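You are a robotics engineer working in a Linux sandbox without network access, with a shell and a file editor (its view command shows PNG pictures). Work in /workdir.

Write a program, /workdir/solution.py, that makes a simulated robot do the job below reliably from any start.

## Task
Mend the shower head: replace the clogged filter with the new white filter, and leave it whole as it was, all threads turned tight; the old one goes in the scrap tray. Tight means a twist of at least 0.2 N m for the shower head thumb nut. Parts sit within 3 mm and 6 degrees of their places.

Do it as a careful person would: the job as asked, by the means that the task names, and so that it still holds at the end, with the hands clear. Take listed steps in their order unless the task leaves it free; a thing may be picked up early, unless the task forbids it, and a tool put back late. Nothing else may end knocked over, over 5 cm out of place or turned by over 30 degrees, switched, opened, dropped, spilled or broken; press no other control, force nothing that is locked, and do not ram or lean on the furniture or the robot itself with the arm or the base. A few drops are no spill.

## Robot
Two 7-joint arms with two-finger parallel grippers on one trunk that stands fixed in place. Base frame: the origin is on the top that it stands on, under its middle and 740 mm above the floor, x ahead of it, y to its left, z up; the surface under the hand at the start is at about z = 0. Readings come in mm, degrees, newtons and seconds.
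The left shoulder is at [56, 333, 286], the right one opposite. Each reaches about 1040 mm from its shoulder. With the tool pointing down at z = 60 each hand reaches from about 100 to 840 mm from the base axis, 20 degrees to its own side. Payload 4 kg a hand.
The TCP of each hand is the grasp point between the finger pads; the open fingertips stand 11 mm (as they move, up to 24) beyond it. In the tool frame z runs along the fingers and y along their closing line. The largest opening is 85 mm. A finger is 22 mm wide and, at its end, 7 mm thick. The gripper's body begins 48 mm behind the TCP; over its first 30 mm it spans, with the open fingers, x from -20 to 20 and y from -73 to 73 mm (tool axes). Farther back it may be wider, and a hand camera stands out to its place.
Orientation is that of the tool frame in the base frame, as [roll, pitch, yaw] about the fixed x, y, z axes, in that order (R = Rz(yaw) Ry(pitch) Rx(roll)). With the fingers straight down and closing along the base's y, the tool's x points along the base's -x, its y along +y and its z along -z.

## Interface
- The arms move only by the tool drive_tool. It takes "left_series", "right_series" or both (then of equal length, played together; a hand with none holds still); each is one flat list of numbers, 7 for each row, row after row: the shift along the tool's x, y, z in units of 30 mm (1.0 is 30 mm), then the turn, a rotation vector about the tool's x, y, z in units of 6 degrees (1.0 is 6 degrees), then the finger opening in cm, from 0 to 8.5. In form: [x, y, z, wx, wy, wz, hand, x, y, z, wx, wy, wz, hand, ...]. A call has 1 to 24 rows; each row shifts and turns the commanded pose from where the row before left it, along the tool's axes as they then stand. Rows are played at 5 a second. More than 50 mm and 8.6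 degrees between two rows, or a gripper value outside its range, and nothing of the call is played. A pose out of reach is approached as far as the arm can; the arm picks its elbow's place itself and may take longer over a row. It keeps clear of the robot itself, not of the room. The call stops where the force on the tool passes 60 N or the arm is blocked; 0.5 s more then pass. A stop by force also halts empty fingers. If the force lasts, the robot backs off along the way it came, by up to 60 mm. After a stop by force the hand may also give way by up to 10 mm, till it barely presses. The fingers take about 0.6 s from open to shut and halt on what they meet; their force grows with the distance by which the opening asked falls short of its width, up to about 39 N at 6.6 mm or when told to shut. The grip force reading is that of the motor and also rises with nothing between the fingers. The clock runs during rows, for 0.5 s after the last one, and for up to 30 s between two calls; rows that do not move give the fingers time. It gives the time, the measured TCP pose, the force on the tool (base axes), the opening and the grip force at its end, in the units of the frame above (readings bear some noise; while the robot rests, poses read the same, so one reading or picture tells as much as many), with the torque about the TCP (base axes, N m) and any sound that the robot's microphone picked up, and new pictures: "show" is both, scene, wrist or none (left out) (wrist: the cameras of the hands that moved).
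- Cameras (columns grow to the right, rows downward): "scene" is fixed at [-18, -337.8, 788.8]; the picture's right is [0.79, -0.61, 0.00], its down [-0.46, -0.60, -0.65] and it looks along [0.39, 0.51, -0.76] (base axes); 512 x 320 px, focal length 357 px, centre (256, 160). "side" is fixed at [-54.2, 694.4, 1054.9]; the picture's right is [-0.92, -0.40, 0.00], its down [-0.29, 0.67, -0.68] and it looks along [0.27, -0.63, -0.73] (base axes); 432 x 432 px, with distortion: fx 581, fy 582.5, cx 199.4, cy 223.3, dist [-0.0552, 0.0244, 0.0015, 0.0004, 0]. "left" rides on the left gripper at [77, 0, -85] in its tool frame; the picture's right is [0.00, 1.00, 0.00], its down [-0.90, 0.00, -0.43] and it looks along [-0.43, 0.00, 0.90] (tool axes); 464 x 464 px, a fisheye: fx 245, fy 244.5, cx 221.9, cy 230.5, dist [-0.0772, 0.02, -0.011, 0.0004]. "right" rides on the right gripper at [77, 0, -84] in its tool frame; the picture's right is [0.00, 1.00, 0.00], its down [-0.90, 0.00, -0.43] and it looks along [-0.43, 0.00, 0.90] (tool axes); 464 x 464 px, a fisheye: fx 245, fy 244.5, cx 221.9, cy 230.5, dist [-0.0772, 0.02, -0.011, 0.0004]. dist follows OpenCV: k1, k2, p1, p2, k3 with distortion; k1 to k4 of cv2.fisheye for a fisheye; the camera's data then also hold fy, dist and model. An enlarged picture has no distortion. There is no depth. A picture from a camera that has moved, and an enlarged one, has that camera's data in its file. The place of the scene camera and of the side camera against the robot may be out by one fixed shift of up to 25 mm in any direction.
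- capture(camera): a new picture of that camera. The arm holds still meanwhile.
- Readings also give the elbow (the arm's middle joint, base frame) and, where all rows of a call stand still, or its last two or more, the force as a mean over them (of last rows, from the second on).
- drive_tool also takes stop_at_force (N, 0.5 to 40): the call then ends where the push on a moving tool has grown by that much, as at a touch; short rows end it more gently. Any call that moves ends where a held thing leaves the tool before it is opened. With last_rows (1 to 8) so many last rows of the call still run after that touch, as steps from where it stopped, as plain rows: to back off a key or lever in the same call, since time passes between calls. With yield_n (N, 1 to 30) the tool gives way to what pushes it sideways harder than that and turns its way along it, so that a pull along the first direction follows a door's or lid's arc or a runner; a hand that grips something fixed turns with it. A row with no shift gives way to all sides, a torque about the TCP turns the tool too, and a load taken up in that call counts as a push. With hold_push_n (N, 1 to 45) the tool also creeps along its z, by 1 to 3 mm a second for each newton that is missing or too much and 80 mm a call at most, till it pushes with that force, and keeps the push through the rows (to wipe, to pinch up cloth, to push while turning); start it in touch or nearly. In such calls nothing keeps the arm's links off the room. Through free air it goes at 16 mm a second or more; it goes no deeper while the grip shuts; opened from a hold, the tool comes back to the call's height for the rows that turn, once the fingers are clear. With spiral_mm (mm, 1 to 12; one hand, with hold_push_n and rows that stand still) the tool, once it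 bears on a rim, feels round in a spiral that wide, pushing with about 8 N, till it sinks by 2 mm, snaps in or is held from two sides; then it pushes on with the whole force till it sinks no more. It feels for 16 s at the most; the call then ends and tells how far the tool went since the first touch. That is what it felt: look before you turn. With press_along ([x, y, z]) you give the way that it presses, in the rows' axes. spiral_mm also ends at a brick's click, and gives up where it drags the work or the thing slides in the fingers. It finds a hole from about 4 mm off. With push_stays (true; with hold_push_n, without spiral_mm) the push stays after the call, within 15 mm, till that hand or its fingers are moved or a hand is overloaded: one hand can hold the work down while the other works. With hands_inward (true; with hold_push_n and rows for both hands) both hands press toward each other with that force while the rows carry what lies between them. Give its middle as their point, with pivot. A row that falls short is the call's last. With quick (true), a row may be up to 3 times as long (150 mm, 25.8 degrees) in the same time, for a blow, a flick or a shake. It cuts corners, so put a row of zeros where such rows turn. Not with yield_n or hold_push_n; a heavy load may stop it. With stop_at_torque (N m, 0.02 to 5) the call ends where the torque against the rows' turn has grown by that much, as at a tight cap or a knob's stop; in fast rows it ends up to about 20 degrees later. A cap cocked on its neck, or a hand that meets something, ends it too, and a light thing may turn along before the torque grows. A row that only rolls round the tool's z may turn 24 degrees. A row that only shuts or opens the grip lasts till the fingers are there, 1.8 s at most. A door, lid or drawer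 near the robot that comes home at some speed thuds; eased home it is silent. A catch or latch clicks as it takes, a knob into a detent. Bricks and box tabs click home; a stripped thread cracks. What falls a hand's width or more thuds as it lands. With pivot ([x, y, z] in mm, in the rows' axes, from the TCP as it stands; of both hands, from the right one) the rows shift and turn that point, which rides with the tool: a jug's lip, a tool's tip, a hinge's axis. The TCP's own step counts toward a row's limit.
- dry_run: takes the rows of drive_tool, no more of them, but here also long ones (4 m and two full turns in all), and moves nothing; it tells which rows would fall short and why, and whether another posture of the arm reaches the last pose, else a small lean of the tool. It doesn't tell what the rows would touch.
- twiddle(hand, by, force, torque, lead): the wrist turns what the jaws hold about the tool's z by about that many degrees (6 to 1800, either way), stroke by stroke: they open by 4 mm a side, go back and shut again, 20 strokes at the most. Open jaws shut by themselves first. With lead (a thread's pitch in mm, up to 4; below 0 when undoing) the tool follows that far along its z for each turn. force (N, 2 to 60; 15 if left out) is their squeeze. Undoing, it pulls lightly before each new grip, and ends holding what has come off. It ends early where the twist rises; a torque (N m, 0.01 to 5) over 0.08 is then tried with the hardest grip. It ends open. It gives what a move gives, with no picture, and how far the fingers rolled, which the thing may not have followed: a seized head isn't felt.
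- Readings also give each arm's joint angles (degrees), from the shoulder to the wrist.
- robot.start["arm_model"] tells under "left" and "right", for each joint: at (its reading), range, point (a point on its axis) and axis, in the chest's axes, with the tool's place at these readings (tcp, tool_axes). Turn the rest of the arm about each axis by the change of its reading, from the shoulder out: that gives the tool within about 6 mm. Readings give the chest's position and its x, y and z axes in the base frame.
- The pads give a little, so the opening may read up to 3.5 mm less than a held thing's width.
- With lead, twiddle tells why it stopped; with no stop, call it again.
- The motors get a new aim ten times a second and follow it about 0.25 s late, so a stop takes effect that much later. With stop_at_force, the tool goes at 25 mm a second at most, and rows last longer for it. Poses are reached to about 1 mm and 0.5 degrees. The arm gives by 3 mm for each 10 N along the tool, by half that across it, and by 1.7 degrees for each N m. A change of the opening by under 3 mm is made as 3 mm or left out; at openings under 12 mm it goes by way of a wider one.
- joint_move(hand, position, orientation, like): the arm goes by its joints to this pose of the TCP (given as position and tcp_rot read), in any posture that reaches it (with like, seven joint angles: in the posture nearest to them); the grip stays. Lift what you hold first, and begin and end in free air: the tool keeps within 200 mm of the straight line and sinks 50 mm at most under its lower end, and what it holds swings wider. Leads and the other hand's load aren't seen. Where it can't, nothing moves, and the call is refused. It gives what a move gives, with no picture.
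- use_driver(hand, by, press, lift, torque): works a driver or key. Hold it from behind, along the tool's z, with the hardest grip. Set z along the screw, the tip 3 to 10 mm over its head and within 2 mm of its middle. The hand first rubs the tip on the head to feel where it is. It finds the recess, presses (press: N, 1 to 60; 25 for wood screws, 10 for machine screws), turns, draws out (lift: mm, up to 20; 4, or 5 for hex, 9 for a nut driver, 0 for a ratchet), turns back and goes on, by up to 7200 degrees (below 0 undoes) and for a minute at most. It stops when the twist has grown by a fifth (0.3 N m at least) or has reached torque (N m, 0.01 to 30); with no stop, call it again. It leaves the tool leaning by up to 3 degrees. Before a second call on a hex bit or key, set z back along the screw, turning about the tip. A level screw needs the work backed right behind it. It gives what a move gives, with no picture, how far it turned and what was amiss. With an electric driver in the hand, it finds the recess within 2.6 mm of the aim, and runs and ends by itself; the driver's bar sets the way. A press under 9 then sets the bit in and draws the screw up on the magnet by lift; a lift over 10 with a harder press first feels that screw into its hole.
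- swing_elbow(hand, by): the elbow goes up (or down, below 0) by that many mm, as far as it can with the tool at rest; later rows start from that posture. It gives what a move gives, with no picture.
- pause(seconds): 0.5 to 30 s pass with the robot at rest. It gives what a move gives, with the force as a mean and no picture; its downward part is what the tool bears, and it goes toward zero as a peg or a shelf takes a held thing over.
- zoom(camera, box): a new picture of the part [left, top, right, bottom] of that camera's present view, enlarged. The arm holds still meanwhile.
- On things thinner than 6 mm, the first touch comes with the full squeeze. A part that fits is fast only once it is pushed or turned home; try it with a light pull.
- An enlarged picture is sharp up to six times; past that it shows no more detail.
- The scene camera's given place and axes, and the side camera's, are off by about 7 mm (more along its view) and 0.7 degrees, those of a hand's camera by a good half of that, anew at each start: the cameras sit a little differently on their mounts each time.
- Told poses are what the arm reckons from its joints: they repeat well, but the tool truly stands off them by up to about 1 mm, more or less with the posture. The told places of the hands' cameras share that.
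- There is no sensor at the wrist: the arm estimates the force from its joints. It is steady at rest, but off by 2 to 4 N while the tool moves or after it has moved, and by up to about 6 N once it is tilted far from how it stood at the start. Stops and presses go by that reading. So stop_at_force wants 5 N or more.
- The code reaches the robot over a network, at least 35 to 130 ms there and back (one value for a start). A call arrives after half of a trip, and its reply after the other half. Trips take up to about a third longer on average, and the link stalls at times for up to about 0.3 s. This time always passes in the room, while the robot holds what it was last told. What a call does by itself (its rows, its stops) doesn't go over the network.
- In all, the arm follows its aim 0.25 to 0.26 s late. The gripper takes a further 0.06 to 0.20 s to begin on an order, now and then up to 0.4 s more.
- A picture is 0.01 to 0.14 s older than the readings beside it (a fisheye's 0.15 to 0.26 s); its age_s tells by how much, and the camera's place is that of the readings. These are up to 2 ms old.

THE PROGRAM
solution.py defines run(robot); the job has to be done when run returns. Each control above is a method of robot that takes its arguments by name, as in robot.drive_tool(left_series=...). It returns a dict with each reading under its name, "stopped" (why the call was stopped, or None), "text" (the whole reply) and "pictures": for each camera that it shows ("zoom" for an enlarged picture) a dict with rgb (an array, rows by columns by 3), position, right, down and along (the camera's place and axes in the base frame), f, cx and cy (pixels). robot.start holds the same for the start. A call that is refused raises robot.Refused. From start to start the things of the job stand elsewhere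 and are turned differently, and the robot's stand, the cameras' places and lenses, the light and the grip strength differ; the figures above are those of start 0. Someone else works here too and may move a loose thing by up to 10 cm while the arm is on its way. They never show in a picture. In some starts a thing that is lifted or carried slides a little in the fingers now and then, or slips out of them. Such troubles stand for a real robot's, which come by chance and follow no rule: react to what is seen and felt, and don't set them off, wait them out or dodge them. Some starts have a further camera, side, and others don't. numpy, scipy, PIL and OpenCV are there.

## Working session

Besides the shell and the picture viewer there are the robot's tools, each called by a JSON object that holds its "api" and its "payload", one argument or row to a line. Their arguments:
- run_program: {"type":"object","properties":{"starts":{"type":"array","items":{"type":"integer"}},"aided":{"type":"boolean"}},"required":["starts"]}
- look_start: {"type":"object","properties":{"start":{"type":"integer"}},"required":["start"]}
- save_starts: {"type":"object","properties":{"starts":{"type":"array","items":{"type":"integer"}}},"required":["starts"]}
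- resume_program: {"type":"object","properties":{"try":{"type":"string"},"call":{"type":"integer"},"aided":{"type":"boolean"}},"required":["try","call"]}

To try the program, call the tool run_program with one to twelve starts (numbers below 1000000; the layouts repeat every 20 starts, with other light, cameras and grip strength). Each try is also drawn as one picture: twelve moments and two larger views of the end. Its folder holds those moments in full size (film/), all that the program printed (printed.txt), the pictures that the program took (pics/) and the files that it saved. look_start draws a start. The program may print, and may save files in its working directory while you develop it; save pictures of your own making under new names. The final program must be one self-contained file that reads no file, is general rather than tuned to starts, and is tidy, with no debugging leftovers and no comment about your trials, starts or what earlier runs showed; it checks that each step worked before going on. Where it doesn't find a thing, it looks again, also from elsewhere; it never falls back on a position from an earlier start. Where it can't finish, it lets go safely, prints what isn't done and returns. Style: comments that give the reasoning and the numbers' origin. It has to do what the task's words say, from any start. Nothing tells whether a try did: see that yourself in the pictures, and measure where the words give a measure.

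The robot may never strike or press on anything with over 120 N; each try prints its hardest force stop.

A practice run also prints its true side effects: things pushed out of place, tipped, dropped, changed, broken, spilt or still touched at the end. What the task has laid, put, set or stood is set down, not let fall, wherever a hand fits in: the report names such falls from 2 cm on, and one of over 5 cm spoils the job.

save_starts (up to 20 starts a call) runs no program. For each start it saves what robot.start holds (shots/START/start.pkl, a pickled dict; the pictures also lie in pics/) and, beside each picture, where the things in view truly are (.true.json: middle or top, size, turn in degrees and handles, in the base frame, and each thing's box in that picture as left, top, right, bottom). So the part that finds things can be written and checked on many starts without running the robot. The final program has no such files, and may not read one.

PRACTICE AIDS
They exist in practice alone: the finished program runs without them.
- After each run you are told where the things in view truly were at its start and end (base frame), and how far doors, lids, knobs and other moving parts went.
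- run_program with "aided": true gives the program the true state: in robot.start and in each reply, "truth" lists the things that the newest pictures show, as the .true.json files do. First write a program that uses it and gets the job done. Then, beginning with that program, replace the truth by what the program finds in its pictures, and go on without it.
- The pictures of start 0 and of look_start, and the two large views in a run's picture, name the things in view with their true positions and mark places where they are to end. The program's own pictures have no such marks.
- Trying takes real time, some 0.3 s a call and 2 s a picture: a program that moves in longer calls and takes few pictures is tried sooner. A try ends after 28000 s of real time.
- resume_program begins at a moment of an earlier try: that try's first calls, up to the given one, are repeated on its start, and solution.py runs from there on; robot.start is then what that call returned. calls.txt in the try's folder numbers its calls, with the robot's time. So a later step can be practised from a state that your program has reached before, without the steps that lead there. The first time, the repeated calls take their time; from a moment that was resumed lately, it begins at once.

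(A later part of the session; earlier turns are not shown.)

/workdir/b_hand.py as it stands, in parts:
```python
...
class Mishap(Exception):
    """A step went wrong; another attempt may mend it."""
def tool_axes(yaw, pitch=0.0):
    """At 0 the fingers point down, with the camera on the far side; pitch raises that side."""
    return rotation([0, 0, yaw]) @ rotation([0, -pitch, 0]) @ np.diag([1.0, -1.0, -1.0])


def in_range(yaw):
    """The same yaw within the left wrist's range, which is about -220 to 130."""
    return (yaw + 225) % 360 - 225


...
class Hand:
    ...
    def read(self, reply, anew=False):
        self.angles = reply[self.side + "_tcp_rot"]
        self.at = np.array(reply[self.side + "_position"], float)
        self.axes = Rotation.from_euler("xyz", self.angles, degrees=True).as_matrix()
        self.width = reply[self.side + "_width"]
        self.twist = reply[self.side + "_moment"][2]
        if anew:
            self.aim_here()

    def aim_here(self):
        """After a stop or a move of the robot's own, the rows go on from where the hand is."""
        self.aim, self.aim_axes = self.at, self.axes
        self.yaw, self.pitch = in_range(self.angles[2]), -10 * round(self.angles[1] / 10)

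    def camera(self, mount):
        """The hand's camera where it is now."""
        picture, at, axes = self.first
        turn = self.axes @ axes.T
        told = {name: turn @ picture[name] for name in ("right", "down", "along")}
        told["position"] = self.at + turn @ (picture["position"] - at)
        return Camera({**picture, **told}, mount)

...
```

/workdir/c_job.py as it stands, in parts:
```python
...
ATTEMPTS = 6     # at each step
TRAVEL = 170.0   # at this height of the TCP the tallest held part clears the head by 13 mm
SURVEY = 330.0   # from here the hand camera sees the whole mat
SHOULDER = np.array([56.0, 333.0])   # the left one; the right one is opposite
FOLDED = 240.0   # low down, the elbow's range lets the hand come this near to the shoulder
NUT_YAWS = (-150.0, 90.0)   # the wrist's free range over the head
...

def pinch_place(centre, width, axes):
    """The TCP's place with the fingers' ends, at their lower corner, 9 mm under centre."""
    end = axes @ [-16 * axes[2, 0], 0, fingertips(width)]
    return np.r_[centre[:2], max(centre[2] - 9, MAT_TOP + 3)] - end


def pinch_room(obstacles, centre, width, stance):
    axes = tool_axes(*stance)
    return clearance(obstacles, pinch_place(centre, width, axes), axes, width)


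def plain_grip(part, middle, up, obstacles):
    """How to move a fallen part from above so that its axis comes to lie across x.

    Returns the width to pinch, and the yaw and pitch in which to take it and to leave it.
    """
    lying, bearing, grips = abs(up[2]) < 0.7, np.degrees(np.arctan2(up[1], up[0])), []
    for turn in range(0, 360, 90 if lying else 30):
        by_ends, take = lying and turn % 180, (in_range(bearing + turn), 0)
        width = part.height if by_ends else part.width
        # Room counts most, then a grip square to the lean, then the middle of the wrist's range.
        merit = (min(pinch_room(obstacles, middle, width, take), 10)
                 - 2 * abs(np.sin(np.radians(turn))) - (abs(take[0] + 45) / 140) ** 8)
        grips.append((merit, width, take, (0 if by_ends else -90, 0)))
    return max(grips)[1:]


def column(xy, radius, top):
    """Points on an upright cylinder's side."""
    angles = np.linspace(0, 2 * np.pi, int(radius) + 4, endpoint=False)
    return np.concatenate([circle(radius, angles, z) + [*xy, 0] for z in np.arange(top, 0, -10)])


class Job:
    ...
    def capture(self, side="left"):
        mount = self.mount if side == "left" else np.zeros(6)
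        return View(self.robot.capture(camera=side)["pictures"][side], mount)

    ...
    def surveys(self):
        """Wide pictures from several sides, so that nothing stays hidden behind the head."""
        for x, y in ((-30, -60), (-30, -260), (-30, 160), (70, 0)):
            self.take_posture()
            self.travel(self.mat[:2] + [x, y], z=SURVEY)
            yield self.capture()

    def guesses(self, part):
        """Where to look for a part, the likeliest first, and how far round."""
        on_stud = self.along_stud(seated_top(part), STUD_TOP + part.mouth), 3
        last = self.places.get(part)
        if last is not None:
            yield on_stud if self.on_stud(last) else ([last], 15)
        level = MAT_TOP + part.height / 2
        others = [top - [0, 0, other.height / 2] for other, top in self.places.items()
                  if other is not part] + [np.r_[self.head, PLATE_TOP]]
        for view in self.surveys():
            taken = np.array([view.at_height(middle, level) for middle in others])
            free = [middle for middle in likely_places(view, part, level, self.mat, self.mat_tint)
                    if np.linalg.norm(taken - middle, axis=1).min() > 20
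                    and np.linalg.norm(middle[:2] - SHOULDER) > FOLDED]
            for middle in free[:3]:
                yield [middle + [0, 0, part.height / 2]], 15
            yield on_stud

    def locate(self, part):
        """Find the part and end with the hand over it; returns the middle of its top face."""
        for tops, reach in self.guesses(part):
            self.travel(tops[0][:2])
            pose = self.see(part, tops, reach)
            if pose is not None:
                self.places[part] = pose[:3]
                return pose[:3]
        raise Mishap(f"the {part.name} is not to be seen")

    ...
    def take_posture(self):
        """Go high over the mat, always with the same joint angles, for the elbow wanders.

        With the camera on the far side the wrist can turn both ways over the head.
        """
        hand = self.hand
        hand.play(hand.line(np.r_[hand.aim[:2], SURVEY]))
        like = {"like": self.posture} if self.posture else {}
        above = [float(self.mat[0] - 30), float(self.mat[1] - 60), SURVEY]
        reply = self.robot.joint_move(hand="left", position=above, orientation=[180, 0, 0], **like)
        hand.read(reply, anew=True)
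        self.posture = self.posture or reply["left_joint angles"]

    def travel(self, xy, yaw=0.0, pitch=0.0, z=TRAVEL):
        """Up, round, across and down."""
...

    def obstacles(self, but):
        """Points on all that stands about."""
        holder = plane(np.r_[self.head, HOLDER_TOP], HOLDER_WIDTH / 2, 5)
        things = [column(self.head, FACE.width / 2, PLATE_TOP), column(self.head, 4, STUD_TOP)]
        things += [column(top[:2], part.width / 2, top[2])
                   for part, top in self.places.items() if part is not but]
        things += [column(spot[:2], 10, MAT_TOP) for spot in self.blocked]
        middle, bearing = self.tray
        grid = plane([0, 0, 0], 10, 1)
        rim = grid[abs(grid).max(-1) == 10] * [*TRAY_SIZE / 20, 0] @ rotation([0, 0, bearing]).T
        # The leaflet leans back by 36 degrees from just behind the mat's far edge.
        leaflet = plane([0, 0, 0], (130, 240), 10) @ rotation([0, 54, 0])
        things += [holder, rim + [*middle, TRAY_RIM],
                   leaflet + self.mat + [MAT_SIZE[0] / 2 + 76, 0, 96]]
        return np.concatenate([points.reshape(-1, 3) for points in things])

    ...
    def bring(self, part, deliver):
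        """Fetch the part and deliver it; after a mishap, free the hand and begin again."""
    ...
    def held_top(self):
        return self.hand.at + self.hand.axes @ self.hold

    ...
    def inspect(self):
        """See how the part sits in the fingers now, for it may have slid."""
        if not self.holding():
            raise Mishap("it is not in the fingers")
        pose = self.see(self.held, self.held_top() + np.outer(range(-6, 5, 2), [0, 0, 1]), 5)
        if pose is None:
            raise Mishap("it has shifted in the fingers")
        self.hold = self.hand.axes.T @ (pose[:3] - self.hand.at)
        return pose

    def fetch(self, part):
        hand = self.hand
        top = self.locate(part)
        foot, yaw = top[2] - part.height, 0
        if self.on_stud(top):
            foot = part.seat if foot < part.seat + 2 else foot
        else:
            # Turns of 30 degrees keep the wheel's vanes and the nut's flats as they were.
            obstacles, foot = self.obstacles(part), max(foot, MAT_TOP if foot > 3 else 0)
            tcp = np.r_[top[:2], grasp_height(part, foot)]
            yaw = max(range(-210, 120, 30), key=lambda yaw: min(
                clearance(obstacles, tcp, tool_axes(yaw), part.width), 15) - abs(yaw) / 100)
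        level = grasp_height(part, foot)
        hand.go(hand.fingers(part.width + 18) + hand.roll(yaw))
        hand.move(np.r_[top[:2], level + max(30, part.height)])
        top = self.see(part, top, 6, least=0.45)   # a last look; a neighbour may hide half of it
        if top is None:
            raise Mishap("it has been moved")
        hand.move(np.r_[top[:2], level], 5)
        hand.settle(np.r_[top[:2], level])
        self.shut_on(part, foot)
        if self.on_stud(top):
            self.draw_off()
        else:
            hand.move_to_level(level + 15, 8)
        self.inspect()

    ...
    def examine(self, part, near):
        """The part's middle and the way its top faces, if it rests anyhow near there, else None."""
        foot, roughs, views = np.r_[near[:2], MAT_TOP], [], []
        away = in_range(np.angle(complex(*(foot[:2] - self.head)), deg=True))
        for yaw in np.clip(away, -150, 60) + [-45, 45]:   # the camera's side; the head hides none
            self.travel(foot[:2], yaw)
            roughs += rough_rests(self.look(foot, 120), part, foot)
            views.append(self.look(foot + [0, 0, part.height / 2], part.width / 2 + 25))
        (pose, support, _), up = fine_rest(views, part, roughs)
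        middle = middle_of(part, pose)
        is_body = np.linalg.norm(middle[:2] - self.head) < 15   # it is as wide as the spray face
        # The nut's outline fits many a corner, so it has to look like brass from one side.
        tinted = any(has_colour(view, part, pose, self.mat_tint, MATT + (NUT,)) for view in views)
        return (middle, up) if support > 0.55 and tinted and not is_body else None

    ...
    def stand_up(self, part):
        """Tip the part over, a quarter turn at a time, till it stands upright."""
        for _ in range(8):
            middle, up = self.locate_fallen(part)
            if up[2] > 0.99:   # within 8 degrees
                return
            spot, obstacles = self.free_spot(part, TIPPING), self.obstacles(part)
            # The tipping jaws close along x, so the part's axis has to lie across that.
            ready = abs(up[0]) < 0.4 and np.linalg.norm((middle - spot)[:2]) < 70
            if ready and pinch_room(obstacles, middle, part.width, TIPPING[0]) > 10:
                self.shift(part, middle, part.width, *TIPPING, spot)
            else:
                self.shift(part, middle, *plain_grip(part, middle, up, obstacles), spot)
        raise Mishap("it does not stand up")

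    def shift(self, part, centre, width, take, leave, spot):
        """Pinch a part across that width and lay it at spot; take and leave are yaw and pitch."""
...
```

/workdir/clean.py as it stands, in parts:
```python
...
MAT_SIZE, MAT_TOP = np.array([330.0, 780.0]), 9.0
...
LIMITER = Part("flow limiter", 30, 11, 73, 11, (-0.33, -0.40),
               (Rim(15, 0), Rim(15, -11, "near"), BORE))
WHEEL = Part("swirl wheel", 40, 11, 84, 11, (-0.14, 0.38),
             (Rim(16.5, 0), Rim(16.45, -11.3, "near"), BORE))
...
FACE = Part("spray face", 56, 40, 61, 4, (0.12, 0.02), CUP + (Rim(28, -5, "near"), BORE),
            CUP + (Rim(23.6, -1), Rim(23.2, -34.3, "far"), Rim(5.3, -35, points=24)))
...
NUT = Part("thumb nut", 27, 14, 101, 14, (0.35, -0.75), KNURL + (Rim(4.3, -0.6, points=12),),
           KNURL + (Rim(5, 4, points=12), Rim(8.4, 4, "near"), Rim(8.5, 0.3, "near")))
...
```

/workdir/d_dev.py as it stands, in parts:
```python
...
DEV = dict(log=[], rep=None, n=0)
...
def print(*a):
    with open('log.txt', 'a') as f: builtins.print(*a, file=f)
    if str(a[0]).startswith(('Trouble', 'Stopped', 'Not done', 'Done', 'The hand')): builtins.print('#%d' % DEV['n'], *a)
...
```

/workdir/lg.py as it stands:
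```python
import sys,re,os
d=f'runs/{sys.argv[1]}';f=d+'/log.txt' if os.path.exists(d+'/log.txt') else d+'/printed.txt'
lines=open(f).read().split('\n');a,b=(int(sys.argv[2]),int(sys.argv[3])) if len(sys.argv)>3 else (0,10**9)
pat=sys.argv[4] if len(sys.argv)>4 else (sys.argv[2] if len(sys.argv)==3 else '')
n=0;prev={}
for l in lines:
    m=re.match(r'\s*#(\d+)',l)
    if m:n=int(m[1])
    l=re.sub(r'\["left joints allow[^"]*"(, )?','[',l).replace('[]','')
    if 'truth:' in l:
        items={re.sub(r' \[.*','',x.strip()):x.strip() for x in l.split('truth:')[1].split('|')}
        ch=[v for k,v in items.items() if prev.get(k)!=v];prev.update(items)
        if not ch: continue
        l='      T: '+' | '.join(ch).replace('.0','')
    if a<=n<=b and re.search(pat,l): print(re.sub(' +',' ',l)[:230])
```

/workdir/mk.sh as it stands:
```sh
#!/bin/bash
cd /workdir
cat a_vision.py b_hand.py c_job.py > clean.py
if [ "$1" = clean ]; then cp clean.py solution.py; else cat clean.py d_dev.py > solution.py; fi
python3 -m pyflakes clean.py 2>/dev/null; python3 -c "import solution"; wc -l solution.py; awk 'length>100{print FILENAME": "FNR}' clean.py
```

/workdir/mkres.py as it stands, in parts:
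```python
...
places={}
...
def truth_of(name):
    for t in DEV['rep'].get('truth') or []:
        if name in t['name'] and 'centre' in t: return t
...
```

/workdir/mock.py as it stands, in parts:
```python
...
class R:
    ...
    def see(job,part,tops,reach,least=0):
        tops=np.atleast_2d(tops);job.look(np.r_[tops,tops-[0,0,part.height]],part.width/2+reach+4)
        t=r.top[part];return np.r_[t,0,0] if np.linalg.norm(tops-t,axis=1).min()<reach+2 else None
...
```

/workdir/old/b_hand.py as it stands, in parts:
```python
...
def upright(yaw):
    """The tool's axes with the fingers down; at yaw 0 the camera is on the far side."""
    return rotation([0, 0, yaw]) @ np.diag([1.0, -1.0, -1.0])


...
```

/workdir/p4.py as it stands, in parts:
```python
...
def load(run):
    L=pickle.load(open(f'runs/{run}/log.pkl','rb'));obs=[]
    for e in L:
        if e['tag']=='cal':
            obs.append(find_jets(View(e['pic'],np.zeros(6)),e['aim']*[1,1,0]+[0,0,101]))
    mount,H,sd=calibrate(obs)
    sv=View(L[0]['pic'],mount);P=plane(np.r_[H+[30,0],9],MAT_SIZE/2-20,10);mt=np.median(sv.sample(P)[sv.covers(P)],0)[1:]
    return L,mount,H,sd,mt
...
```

```bash
cd /workdir && python3 - <<'E'
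import pickle,numpy as np
s=pickle.load(open('shots/0/start.pkl','rb'));m=s['arm_model']['left']
print(m.keys() if isinstance(m,dict) else m)
J=m['joints'] if 'joints' in m else None
for j in J: print(j)
P=np.array([j['point'] for j in J]);print(np.linalg.norm(P[3]-P[1]),np.linalg.norm(P[5]-P[3]),np.linalg.norm(np.array(m['tcp'])-P[5]))
E
python3 - <<'E'
b=open('/workdir/b_hand.py').read()
old=b[b.index('        self.twist = reply'):b.index('    def camera(self, mount):')]
new='''        self.twist = reply[self.side + "_moment"][2]
        self.joints = reply[self.side + "_joint angles"]
        if anew:
            self.aim_here()

    def aim_here(self):
        """After a stop or a move of the robot's own, the rows go on from where the hand is."""
        self.aim, self.aim_axes = self.at, self.axes
        self.pitch = -10 * round(self.angles[1] / 10)
        # The last joint tells which way round the wrist is wound; at 0 the yaw is about -30.
        self.yaw = in_range(self.angles[2], middle=-30 - self.joints[6])

'''
b=b.replace(old,new)
b=b.replace('''def in_range(yaw):
    """The same yaw within the left wrist's range, which is about -220 to 130."""
    return (yaw + 225) % 360 - 225
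''','''def in_range(yaw, middle=-45.0):
    """The same yaw within half a turn of middle; the left wrist's range is about -220 to 130."""
    return middle + (yaw - middle + 180) % 360 - 180
''')
open('/workdir/b_hand.py','w').write(b)
c=open('/workdir/c_job.py').read()
def rep(a,b):
    global c
    assert c.count(a)==1,(c.count(a),a)
    c=c.replace(a,b)
rep("TRAVEL = 170.0   # at this height of the TCP the tallest held part clears the head by 13 mm",
    "TRAVEL = 175.0   # at this height of the TCP any held part clears the head, however far it slides")
rep("FOLDED = 240.0   # low down, the elbow's range lets the hand come this near to the shoulder",
    "FOLDED, STRETCHED = 240.0, 690.0   # how near and far from it the elbow lets the wrist go, low down")
rep('''def pinch_place(centre, width, axes):''','''def in_reach(place, stance=(0, 0)):
    """Whether the fingertips get down there at that yaw and pitch; the wrist is 320 mm back."""
    wrist = place[:2] - 320 * tool_axes(*stance)[:2, 2]
    return FOLDED < np.linalg.norm(wrist - SHOULDER) < STRETCHED


def pinch_place(centre, width, axes):''')
old=c[c.index('    lying, bearing, grips = '):c.index('def column(')]
new='''    lying, bearing, grips = abs(up[2]) < 0.7, np.degrees(np.arctan2(up[1], up[0])), []
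    for turn, pitch in itertools.product(range(0, 360, 90 if lying else 30), (0, -30, 30)):
        by_ends, take = lying and turn % 180, (in_range(bearing + turn), pitch)
        width, leave = (part.height, (0, 0)) if by_ends else (part.width, (-90, pitch))
        # After reach, room counts most; then an upright hand, a grip square to the lean and
        # the middle of the wrist's range.
        merit = (min(pinch_room(obstacles, middle, width, take), 10) - abs(pitch) / 10
                 - 2 * abs(np.sin(np.radians(turn))) - (abs(take[0] + 45) / 140) ** 8)
        grips.append((in_reach(middle, take), merit, width, take, leave))
    return max(grips)[2:]


'''
c=c.replace(old,new)
rep("for x, y in ((-30, -60), (-30, -260), (-30, 160), (70, 0)):","for x, y in ((-30, -60), (-30, -260), (-30, 160), (70, 0), (-120, -100)):")
rep('''                    if np.linalg.norm(taken - middle, axis=1).min() > 20
                    and np.linalg.norm(middle[:2] - SHOULDER) > FOLDED]''','''                    if np.linalg.norm(taken - middle, axis=1).min() > 20]''')
rep('''            self.travel(tops[0][:2])
            pose = self.see(part, tops, reach)
            if pose is not None:
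                self.places''','''            self.look_down_on(tops[0])
            pose = self.see(part, tops, reach)
            if pose is not None:
                self.places''')
rep('''    def obstacles(self, but):''','''    def look_down_on(self, place, yaw=0.0):
        """Go over a place, or as near as the arm gets; up here it folds 60 mm farther."""
        out = place[:2] - SHOULDER
        far = np.linalg.norm(out)
        self.travel(SHOULDER + out * np.clip(far, FOLDED - 60, STRETCHED) / far, yaw)

    def obstacles(self, but):''')
rep("            self.travel(foot[:2], yaw)\n","            self.look_down_on(foot, yaw)\n")
rep('''        pose = self.see(self.held, self.held_top() + np.outer(range(-6, 5, 2), [0, 0, 1]), 5)
        if pose is None:
            raise Mishap("it has shifted in the fingers")
        self.hold = self.hand.axes.T @ (pose[:3] - self.hand.at)
        return pose
''','''        for slides in (range(-4, 7, 2), range(8, 19, 2)):   # by 18 mm any part is out
            pose = self.see(self.held, self.held_top() - np.outer(slides, [0, 0, 1]), 5)
            if pose is not None:
                self.hold = self.hand.axes.T @ (pose[:3] - self.hand.at)
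                return pose
        raise Mishap("it has shifted in the fingers")
''')
rep('''        top = self.locate(part)
        foot, yaw = top[2] - part.height, 0
''','''        top = self.locate(part)
        if not in_reach(top):
            raise Mishap("it is out of the upright hand's reach")
        foot, yaw = top[2] - part.height, 0
''')
rep('''        """Tip the part over, a quarter turn at a time, till it stands upright."""''','''        """Move the part and tip it, a quarter turn at a time, till it stands within reach."""''')
rep("            if up[2] > 0.99:   # within 8 degrees","            if up[2] > 0.99 and in_reach(middle):   # upright within 8 degrees")
rep('''        self.posture = self.posture or reply["left_joint angles"]''','''        self.posture = self.posture or hand.joints''')
open('/workdir/c_job.py','w').write(c)
E
./mk.sh && python3 mock.py | tail -4
```

```text
dict_keys(['at', 'range', 'point', 'axis', 'slides', 'tcp', 'tool_axes'])
1276 solution.py
Done: the white filter is in, the nut is tight and the clogged filter is in the tray.
19 [330. 260.] t 624 calls 306 pics 95 [array([ 70., 105.]), array([120.,  35.]), array([ 50., 185.]), array([120., 235.])] 
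Done: the white filter is in, the nut is tight and the clogged filter is in the tray.
3 [330. 160.] t 622 calls 306 pics 95 [array([65., 95.]), array([115., 165.]), array([105.,  25.]), array([ 65., 255.])] Traceback (most recent call last):
  File "<stdin>", line 5, in <module>
TypeError: 'NoneType' object is not iterable
```

```bash
cd /workdir && python3 - <<'E'
import pickle,numpy as np
s=pickle.load(open('shots/0/start.pkl','rb'));m=s['arm_model']['left']
P=np.array(m['point']);print(m['range']);print(np.linalg.norm(P[3]-P[1]),np.linalg.norm(P[5]-P[3]),np.linalg.norm(np.array(m['tcp'])-P[5]))
c=open('/workdir/c_job.py').read()
def rep(a,b):
    global c
    assert c.count(a)==1,(c.count(a),a)
    c=c.replace(a,b)
rep('''        if not in_reach(top):
            raise Mishap("it is out of the upright hand's reach")
''','')
rep('''            foot = part.seat if foot < part.seat + 2 else foot
        else:
''','''            foot = part.seat if foot < part.seat + 2 else foot
        elif not in_reach(top):
            raise Mishap("it is out of the upright hand's reach")
        else:
''')
open('/workdir/c_job.py','w').write(c)
E
cat e_fix.py; cat > e_near.py <<'E'
def body(job):
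    job.take_posture()
    job.bring(LIMITER, job.park)
    builtins.print('#%d' % DEV['n'], 'parked', truth_of(LIMITER.name))
    # put parts near the shoulder or far away with a pitched hand, then fetch them the normal way
    for part, xy, stance in ((NUT, (205, 300), (-10, -30)), (FACE, (215, 400), (20, -30)), (WHEEL, (480, -215), (-50, 30))):
        top = job.locate(part); mid = top - [0, 0, part.height / 2]
        job.shift(part, mid, part.width, (-30, stance[1]), stance, np.r_[xy, MAT_TOP])
        job.take_posture(); job.capture()
        builtins.print('#%d' % DEV['n'], 'placed', truth_of(part.name))
        job.places[part] = top
        job.bring(part, job.park)
        builtins.print('#%d' % DEV['n'], 'parked', truth_of(part.name))
E
python3 mkres.py 019_start43 306 e_near.py
```

```text
[[-175.0, 175.0], [-126.0, 126.0], [-175.0, 175.0], [2.0, 145.0], [-175.0, 175.0], [-117.0, 117.0], [-175.0, 175.0]]
420.84179925477935 314.4282112024937 309.50046849722213
def body(job, name):
    part = globals()[name]
    job.let_go(); job.take_posture()
    try:
        job.stand_up(part)
        builtins.print('#%d' % DEV['n'], 'stood', truth_of(part.name))
        job.fetch(part)
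        builtins.print('#%d' % DEV['n'], 'fetched')
        job.park()
    except Mishap as m:
        builtins.print('#%d' % DEV['n'], 'mishap', m); job.let_go()
1276 solution.py
```

{"api": "resume_program", "payload": {
  "try": "019_start43",
  "call": 306,
  "aided": true
}}

```text
start 43: the program crashed; ended at 981 s after 278 calls; force stops 0; side effects: none; picture: runs/021_start43/film.png
truly, at the start (base frame, mm): white filter middle [347.0, -28.0, 15.0], turned 96.0 degrees; spray face middle [330.0, 160.0, 81.0], turned -90.0 degrees; shower head thumb nut middle [330.0, 160.0, 108.0], turned -90.0 degrees; scrap tray top [310.0, -120.0, 13.0], turned -90.0 degrees; scrap tray middle [310.0, -120.0, 20.0], turned -90.0 degrees; shower head body middle [330.0, 160.0, 61.0], turned -90.0 degrees; shower head parts board middle [360.0, 160.0, 13.0], turned -90.0 degrees; shower head leaflet middle [637.0, 160.0, 133.0], turned -90.0 degrees
truly, at the end (base frame, mm): white filter middle [347.0, -28.0, 15.0], turned 96.0 degrees; flow limiter middle [395.0, 405.0, 15.0], turned 21.0 degrees; swirl wheel middle [461.0, -46.0, 15.0], turned -61.0 degrees; spray face middle [397.0, 276.0, 29.0], turned -121.0 degrees; shower head thumb nut middle [426.0, 95.0, 16.0], turned -83.0 degrees; clogged filter middle [330.0, 160.0, 67.0], turned -89.0 degrees; scrap tray top [310.0, -120.0, 13.0], turned -90.0 degrees; scrap tray middle [310.0, -120.0, 20.0], turned -90.0 degrees; shower head leaflet middle [637.0, 160.0, 133.0], turned -90.0 degrees; shower head body middle [330.0, 160.0, 61.0], turned -89.0 degrees; shower head parts board middle [360.0, 160.0, 13.0], turned -90.0 degrees
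#4 Trouble with the flow limiter: it is out of the upright hand's reach
#57 parked {'name': 'flow limiter', 'centre': [395.0, 405.0, 15.0], 'size': [30.0, 29.0, 11.0], 'yaw': 21.0, 'tilt': 0, 'foot_top_z': [9.0, 20.0]}
#76 placed {'name': 'shower head thumb nut', 'centre': [204.0, 300.0, 16.0], 'size': [27.0, 27.0, 14.0], 'yaw': -79.0, 'tilt': 0, 'foot_top_z': [9.0, 23.0]}
#84 Trouble with the thumb nut: it is out of the upright hand's reach
#137 parked {'name': 'shower head thumb nut', 'centre': [426.0, 95.0, 16.0], 'size': [27.0, 27.0, 14.0], 'yaw': -83.0, 'tilt': 0, 'foot_top_z': [9.0, 23.0]}
#159 placed {'name': 'spray face', 'centre': [215.0, 401.0, 29.0], 'size': [56.0, 55.0, 40.0], 'yaw': -38.0, 'tilt': 0, 'foot_top_z': [9.0, 49.0]}
#215 Trouble with the spray face: it is out of the upright hand's reach
#269 parked {'name': 'spray face', 'centre': [397.0, 276.0, 29.0], 'size': [56.0, 55.0, 40.0], 'yaw': -121.0, 'tilt': 0, 'foot_top_z': [9.0, 49.0]}
Traceback (most recent call last):
  File "solution.py", line 1294, in run
    try: body(job, **ARGS)
         ~~~~^^^^^^^^^^^^^
  File "solution.py", line 1303, in body
    job.shift(part, mid, part.width, (-30, stance[1]), stance, np.r_[xy, MAT_TOP])
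    ~~~~~~~~~^^^^^^^^^^^^^^^^^^^^^^^^^^^^^^^^^^^^^^^^^^^^^^^^^^^^^^^^^^^^^^^^^^^^^
  File "solution.py", line 1053, in shift
    self.travel(goal[:2], *leave)
    ~~~~~~~~~~~^^^^^^^^^^^^^^^^^^
  File "solution.py", line 802, in travel
    hand.go(rows + hand.roll(yaw) + hand.line(np.r_[xy, level], pitch=pitch))
    ~~~~~~~^^^^^^^^^^^^^^^^^^^^^^^^^^^^^^^^^^^^^^^^^^^^^^^^^^^^^^^^^^^^^^^^^^
  File "solution.py", line 521, in go
    self.do(rows, **guard)
    ~~~~~~~^^^^^^^^^^^^^^^
  File "solution.py", line 517, in do
    raise Mishap(stopped)
<run_path>.Mishap: stopped in row 22 (left hand): the held thing left the tool; the commanded pose is now the measured one
```

```bash
cd /workdir && python3 lg.py 021_start43 158 278 | grep -vE 'settle|take_posture|press' | cut -c1-215
```

```text
 T: spray face [215, 401] z[9, 49] tilt0
 #160 t757 look_down_on>travel at [446.9, 316.0, 175.0] aim [446. 314.9 175. ] yaw 0 w 68.3 g 0 F [0.3, -0.3, -1.0] Mz 0.21 q [ 0 20 -3 109 1 51 -3]
 fit[32] spray face [457.63 329.5 48.81 0. -0.02] sup 0.01 lead -160
 #164 t763 surveys>travel at [335.9, 95.3, 330.1] aim [335. 95. 330.] yaw 0 w 68.3 g 0 F [-2.7, -0.7, -1.5] Mz 0.08 q [ 26 8 -17 94 2 78 -43]
 #166 t766 look_down_on>travel at [235.3, 386.8, 174.9] aim [235.2 386. 175. ] yaw 0 w 68.3 g 0 F [-0.8, -1.8, -2.6] Mz -0.13 q [ -1 -6 16 140 2 46 15]
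 fit[34] spray face [220.83 400.71 46.23 6.15 6.41] sup 0.13 lead -121
 #168 t768 look_down_on>travel at [212.4, 422.5, 175.5] aim [212.3 422.3 175. ] yaw 0 w 68.3 g 0 F [0.2, 0.3, 0.1] Mz 0.03 q [ -5 -8 23 141 4 46 25]
 fit[35] spray face [210.34 402.15 47.42 0.1 -0.76] sup 0.13 lead -124
 #170 t773 look_down_on>travel at [333.2, -110.9, 174.2] aim [ 334.1 -110.3 175. ] yaw 0 w 68.3 g 0 F [0.1, 0.0, -1.1] Mz -0.02 q [ 48 36 -16 82 11 63 -67]
 fit[36] spray face [ 331.6 -101.73 46.69 -0.58 2.8 ] sup 0.18 lead -105
 #172 t776 look_down_on>travel at [329.4, 159.9, 174.4] aim [329.2 159.4 175. ] yaw -0 w 68.3 g 0 F [-2.2, -0.5, -1.9] Mz -0.05 q [ 19 13 -15 120 4 47 -37]
 fit[37] spray face [327.49 160.21 98.85 -0.5 -2.3 ] sup 0.27 lead -78
 #176 t781 surveys>travel at [335.1, -105.3, 329.6] aim [ 335. -105. 330.] yaw -0 w 68.3 g 0 F [-0.1, -0.8, -0.7] Mz 0.06 q [ 48 30 -18 64 9 88 -64]
 #178 t784 look_down_on>travel at [333.7, 156.1, 175.2] aim [334. 155.5 175. ] yaw -0 w 68.3 g 0 F [-0.9, 0.1, -1.9] Mz 0.02 q [ 20 13 -14 119 4 48 -37]
 fit[39] spray face [326.29 160.12 49.52 0.65 -0.84] sup 0.32 lead -60
 #180 t788 look_down_on>travel at [204.4, 434.1, 175.1] aim [204.9 434.1 175. ] yaw 0 w 68.3 g 0 F [-0.2, -0.7, -1.2] Mz -0.12 q [-14 -7 20 141 3 46 32]
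 fit[40] spray face [196.85 418. 44.51 -1.27 0.45] sup 0.10 lead -134
 #182 t789 look_down_on>travel at [234.9, 371.4, 174.6] aim [235.1 372.3 175. ] yaw 0 w 68.3 g 0 F [-1.4, -0.2, -1.3] Mz 0.02 q [ -6 -6 7 141 1 46 12]
 fit[41] spray face [225.74 379.57 46.82 -3.06 -2.69] sup 0.08 lead -142
 #184 t792 look_down_on>travel at [329.2, 159.8, 174.7] aim [329.2 159.4 175. ] yaw 0 w 68.3 g 0 F [-2.5, 0.5, 0.1] Mz 0.06 q [ 19 13 -15 120 5 48 -37]
 fit[42] spray face [330.68 159.3 110.18 0.86 -1.43] sup 0.22 lead -93
 #188 t797 surveys>travel at [334.7, 316.3, 330.8] aim [335. 315. 330.] yaw 0 w 68.3 g 0 F [-1.3, -0.2, -2.0] Mz 0.13 q [ 3 -4 0 106 0 78 -3]
 #190 t800 look_down_on>travel at [337.3, 170.9, 174.9] aim [337.8 170.6 175. ] yaw 0 w 68.3 g 0 F [-1.5, 0.9, -2.1] Mz 0.15 q [ 22 13 -10 120 3 48 -33]
 fit[44] spray face [325.6 158.84 46.35 -1.78 1.64] sup 0.33 lead -56
 #192 t803 look_down_on>travel at [237.1, 397.8, 174.9] aim [237. 398.8 175. ] yaw 0 w 68.3 g 0 F [-1.7, 0.0, -1.0] Mz -0.07 q [ -7 -5 14 140 2 46 19]
 fit[45] spray face [221.86 401.39 46.85 6.56 0.23] sup 0.11 lead -130
 #194 t805 look_down_on>travel at [213.8, 174.4, 175.1] aim [214.2 174.4 175. ] yaw 0 w 68.3 g 0 F [-1.9, -0.2, -1.7] Mz -0.07 q [ 18 0 -27 135 0 45 -45]
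 fit[46] spray face [220.97 166.56 50.34 3.97 -7.23] sup 0.10 lead -136
 #196 t807 look_down_on>travel at [329.6, 159.8, 175.2] aim [329.2 159.4 175. ] yaw 0 w 68.3 g 0 F [-0.9, 1.2, -2.0] Mz -0.08 q [ 14 14 -21 120 6 48 -39]
 fit[47] spray face [327.34 159.9 99. -0.5 -2.34] sup 0.34 lead -54
 #200 t812 surveys>travel at [434.8, 155.4, 329.3] aim [435. 155. 330.] yaw 0 w 68.3 g 0 F [-0.1, -0.6, -1.0] Mz 0.08 q [ 16 15 -11 85 3 80 -28]
 #202 t814 look_down_on>travel at [337.1, 156.2, 174.9] aim [337. 156.9 175. ] yaw 0 w 68.3 g 0 F [-1.8, -0.7, -1.9] Mz 0.03 q [ 21 14 -13 119 4 48 -37]
 fit[49] spray face [327.13 160.34 52.03 2.54 -1.16] sup 0.30 lead -68
 #204 t817 look_down_on>travel at [340.4, -109.5, 175.2] aim [ 340.8 -109.3 175. ] yaw 0 w 68.3 g 0 F [0.8, 0.4, -1.6] Mz -0.05 q [ 49 36 -14 82 9 63 -64]
 fit[50] spray face [332.47 -98.22 46.44 0.12 0.37] sup 0.19 lead -102
 #206 t820 look_down_on>travel at [523.6, 140.0, 175.4] aim [523.4 139.8 175. ] yaw 0 w 68.3 g 0 F [-0.3, -0.9, -1.3] Mz 0.08 q [ 15 33 -12 87 7 61 -28]
 fit[51] spray face [537.22 135.46 45.28 2.36 -3.93] sup 0.13 lead -121
 #208 t823 look_down_on>travel at [329.4, 159.8, 174.4] aim [329.2 159.4 175. ] yaw 0 w 68.3 g 0 F [-0.3, -0.6, -2.1] Mz -0.09 q [ 20 13 -14 120 5 47 -37]
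 fit[52] spray face [331.17 159.34 111.55 1.09 -1.32] sup 0.23 lead -90
 #212 t828 surveys>travel at [244.9, 55.8, 330.2] aim [245. 55. 330.] yaw 0 w 68.3 g 0 F [-1.5, 0.2, -1.4] Mz -0.08 q [ 33 4 -24 98 2 78 -58]
 #214 t831 look_down_on>travel at [224.5, 404.7, 174.5] aim [225. 405. 175.] yaw 0 w 68.3 g 0 F [-1.3, -0.3, -1.9] Mz 0.13 q [ 8 -8 30 141 5 46 18]
 fit[54] spray face [215.71 401.17 49.17 0.27 -0.09] sup 0.84 lead 114
Trouble with the spray face: it is out of the upright hand's reach
 #216 t832 let_go>release at [224.8, 404.4, 174.6] aim [224.75 404.85 174.75] yaw 0 w 68.3 g 0 F [-1.2, -0.2, -1.8] Mz 0.14 
 #217 t833 let_go>release at [224.8, 404.3, 174.6] aim [224.8 404.8 175. ] yaw 0 w 68.3 g 0 F [-0.5, 0.5, -1.8] Mz 0.17 
 #220 t842 look_down_on>travel at [221.2, 402.5, 173.2] aim [221.6 403.7 175. ] yaw 15 w 68.3 g 0 F [-1.2, 1.9, -1.1] Mz 0.16 q [ 4 -8 26 142 4 45 4]
 #223 t856 look_down_on>travel at [221.7, 403.0, 173.9] aim [221.6 403.7 175. ] yaw 105 w 68.3 g 0 F [-1.6, -0.3, 0.5] Mz -0.12 q [-57 -6 -29 140 -4 46 -74]
 REST[58] spray face [214.69 401.24 28.92] up [ 0. -0. 1.] sup 0.79
 #226 t871 shift>travel at [217.9, 400.5, 174.5] aim [217.7 400.8 175. ] yaw -8 w 68.3 g 0 F [-0.6, -0.6, 0.3] Mz -0.02 q [ 19 18 36 126 2 66 24]
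 #227 t872 stand_up>shift at [217.5, 400.5, 175.0] aim [217.8 400.65 174.75] yaw -8 w 74.5 g 0 F [0.0, -0.4, -0.4] Mz -0.05 
 #228 t879 stand_up>shift at [217.1, 400.8, 41.8] aim [217.7 400.8 41.2] yaw -8 w 74.5 g 0 F [0.0, -0.2, 0.8] Mz 0.03 
 #229 t880 stand_up>shift at [217.3, 400.7, 41.9] aim [217.4 400.8 41.5] yaw -8 w 55.2 g 40 F [0.0, -1.2, 0.8] Mz -0.03 
 #230 t886 shift>travel at [414.4, 262.2, 174.3] aim [414.8 262.4 175. ] yaw -90 w 55.2 g 40 F [-1.6, -0.7, -3.2] Mz -0.10 q [ 67 35 52 108 2 59 71]
 #231 t886 shift>travel at [414.7, 262.1, 175.1] aim [414.8 262.4 175. ] yaw -90 w 55.2 g 40 F [-2.2, 0.2, -3.2] Mz -0.16 q [ 67 34 52 108 2 59 71]
 #232 t892 stand_up>shift at [413.9, 262.5, 64.5] aim [414.8 262.2 64.4] yaw -90 w 55.2 g 41 F [-1.5, 0.9, -2.8] Mz -0.12 
 #242 t902 shift>release at [414.7, 262.3, 41.7] aim [414.4 262.4 38.3] yaw -90 w 68.3 g 0 F [-0.9, 0.0, -1.0] Mz 0.12 
 #243 t904 shift>release at [414.1, 262.0, 175.4] aim [414.4 262.4 175. ] yaw -90 w 68.3 g 0 F [-2.0, -0.9, -1.3] Mz -0.17 
 #244 t907 look_down_on>travel at [415.3, 265.1, 175.7] aim [415. 265. 175.] yaw 6 w 68.3 g 0 F [-0.9, -0.7, -0.7] Mz -0.06 q [ 66 48 94 115 -49 76 40]
 T: spray face [415, 264] z[9, 49] tilt0
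 #247 t920 look_down_on>travel at [415.3, 265.1, 174.3] aim [415. 265. 175.] yaw 96 w 68.3 g 0 F [-0.9, -0.3, -0.8] Mz -0.06 q [ 62 66 110 115 -59 96 -36]
 REST[62] spray face [413.8 264.25 28.69] up [0. 0. 1.] sup 0.79
 #250 t934 look_down_on>travel at [413.9, 264.4, 175.8] aim [413.8 264.2 175. ] yaw -0 w 68.3 g 0 F [-1.0, 0.0, -2.2] Mz -0.15 q [ 49 22 52 115 -21 54 14]
 fit[63] spray face [414.13 263.74 49.17 0.11 0.06] sup 0.88 lead 124
 #252 t936 bring>fetch at [413.8, 264.5, 175.6] aim [413.85 264.3 175.4 ] yaw -0 w 74.5 g 0 F [-1.0, -0.1, -2.1] Mz -0.14 
 #253 t940 bring>fetch at [414.2, 264.1, 90.8] aim [414.1 263.7 91.1] yaw -0 w 74.5 g 0 F [-1.6, 0.3, -2.5] Mz 0.04 
 fit[64] spray face [413.92 263.62 49.37 0.03 -0.09] sup 0.96 lead 152
 #255 t942 bring>fetch at [413.5, 263.6, 50.6] aim [413.9 263.6 51.1] yaw -0 w 74.5 g 0 F [-1.5, -0.1, -2.1] Mz 0.01 
 #257 t945 fetch>shut_on at [413.7, 263.5, 50.7] aim [413.95 263.5 51.1 ] yaw 0 w 55.7 g 40 F [-2.0, -0.7, -2.0] Mz -0.03 
 #258 t946 bring>fetch at [414.3, 263.1, 66.6] aim [414. 263.5 66.1] yaw 0 w 55.7 g 41 F [-1.5, -0.1, -1.9] Mz 0.03 
 T: spray face [415, 264] z[25, 65] tilt0
 fit[65] spray face [414.14 263.04 64.98 0.17 -0.08] sup 0.84 lead 110
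 #260 t948 set_down>travel at [395.9, 274.8, 175.3] aim [395.2 275.1 175. ] yaw -0 w 55.7 g 40 F [-1.4, 0.0, -1.0] Mz 0.01 q [ 51 19 54 118 -20 52 14]
 #261 t954 park>set_down at [395.2, 275.6, 60.2] aim [395.5 275. 60.6] yaw -0 w 55.7 g 41 F [-1.5, -0.9, -2.3] Mz 0.18 
 #266 t959 set_down>release at [395.9, 275.2, 50.8] aim [395.4 275.3 48.4] yaw -0 w 68.9 g 0 F [-0.3, -0.8, -1.0] Mz 0.14 
 #267 t961 set_down>release at [395.3, 275.2, 175.8] aim [395.4 275.3 175. ] yaw -0 w 68.9 g 0 F [-1.1, 1.4, -1.5] Mz -0.04 
 #268 t962 look_down_on>travel at [395.6, 275.0, 175.0] aim [395.4 275. 175. ] yaw -0 w 68.9 g 0 F [-1.5, 0.3, -1.2] Mz 0.07 q [ 50 19 52 118 -19 51 13]
 T: spray face [397, 276] z[9, 49] tilt0
 fit[66] spray face [396.04 275.17 49.03 -0.01 -0.05] sup 0.89 lead 128
 #270 t964 look_down_on>travel at [446.6, 185.5, 174.0] aim [446. 186. 175.] yaw -0 w 68.9 g 0 F [-1.8, -1.3, -1.4] Mz 0.16 q [ 53 28 47 106 -24 57 4]
 fit[67] swirl wheel [445.4 184.65 21.19 -0.1 0.09] sup 0.88 lead 86
 #272 t966 shift>travel at [442.0, 187.1, 175.7] aim [441.6 186.8 175. ] yaw -30 w 68.9 g 0 F [-0.1, 0.9, -1.8] Mz -0.26 q [ 12 10 -3 134 -47 9 59]
 #273 t968 body>shift at [442.0, 187.0, 175.5] aim [441.8 186.95 175.35] yaw -30 w 57.7 g 0 F [-0.2, 0.9, -1.8] Mz -0.26 
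 #274 t974 body>shift at [441.4, 186.4, 35.3] aim [441.6 186.8 35.6] yaw -30 w 57.7 g 0 F [-0.2, 0.4, -2.1] Mz -0.07 
 #275 t976 body>shift at [441.5, 186.5, 35.3] aim [441.5 186.6 35.45] yaw -30 w 40.0 g 41 F [-0.4, 0.2, -2.2] Mz -0.03 
 #276 t981 shift>travel at [465.3, -91.1, 174.6] aim [ 476.9 -211.9 175. ] yaw -50 w 26.9 g 0 F [-2.2, -0.2, -1.2] Mz -0.04 STOP stopped in row 22 (left hand): the held thing left the tool; the commanded pose is now
```

```bash
cd /workdir && python3 - <<'E'
c=open('/workdir/c_job.py').read()
a="                yield [middle + [0, 0, part.height / 2]], 15\n"
assert a in c
c=c.replace(a,"                yield [middle + [0, 0, part.height / 2]], max(15, 0.4 * part.width)\n")
open('/workdir/c_job.py','w').write(c)
E
./mk.sh && python3 mock.py | tail -2
```

```text
1276 solution.py
Done: the white filter is in, the nut is tight and the clogged filter is in the tray.
3 [330. 160.] t 622 calls 306 pics 95 [array([65., 95.]), array([115., 165.]), array([105.,  25.]), array([ 65., 255.])] 
```

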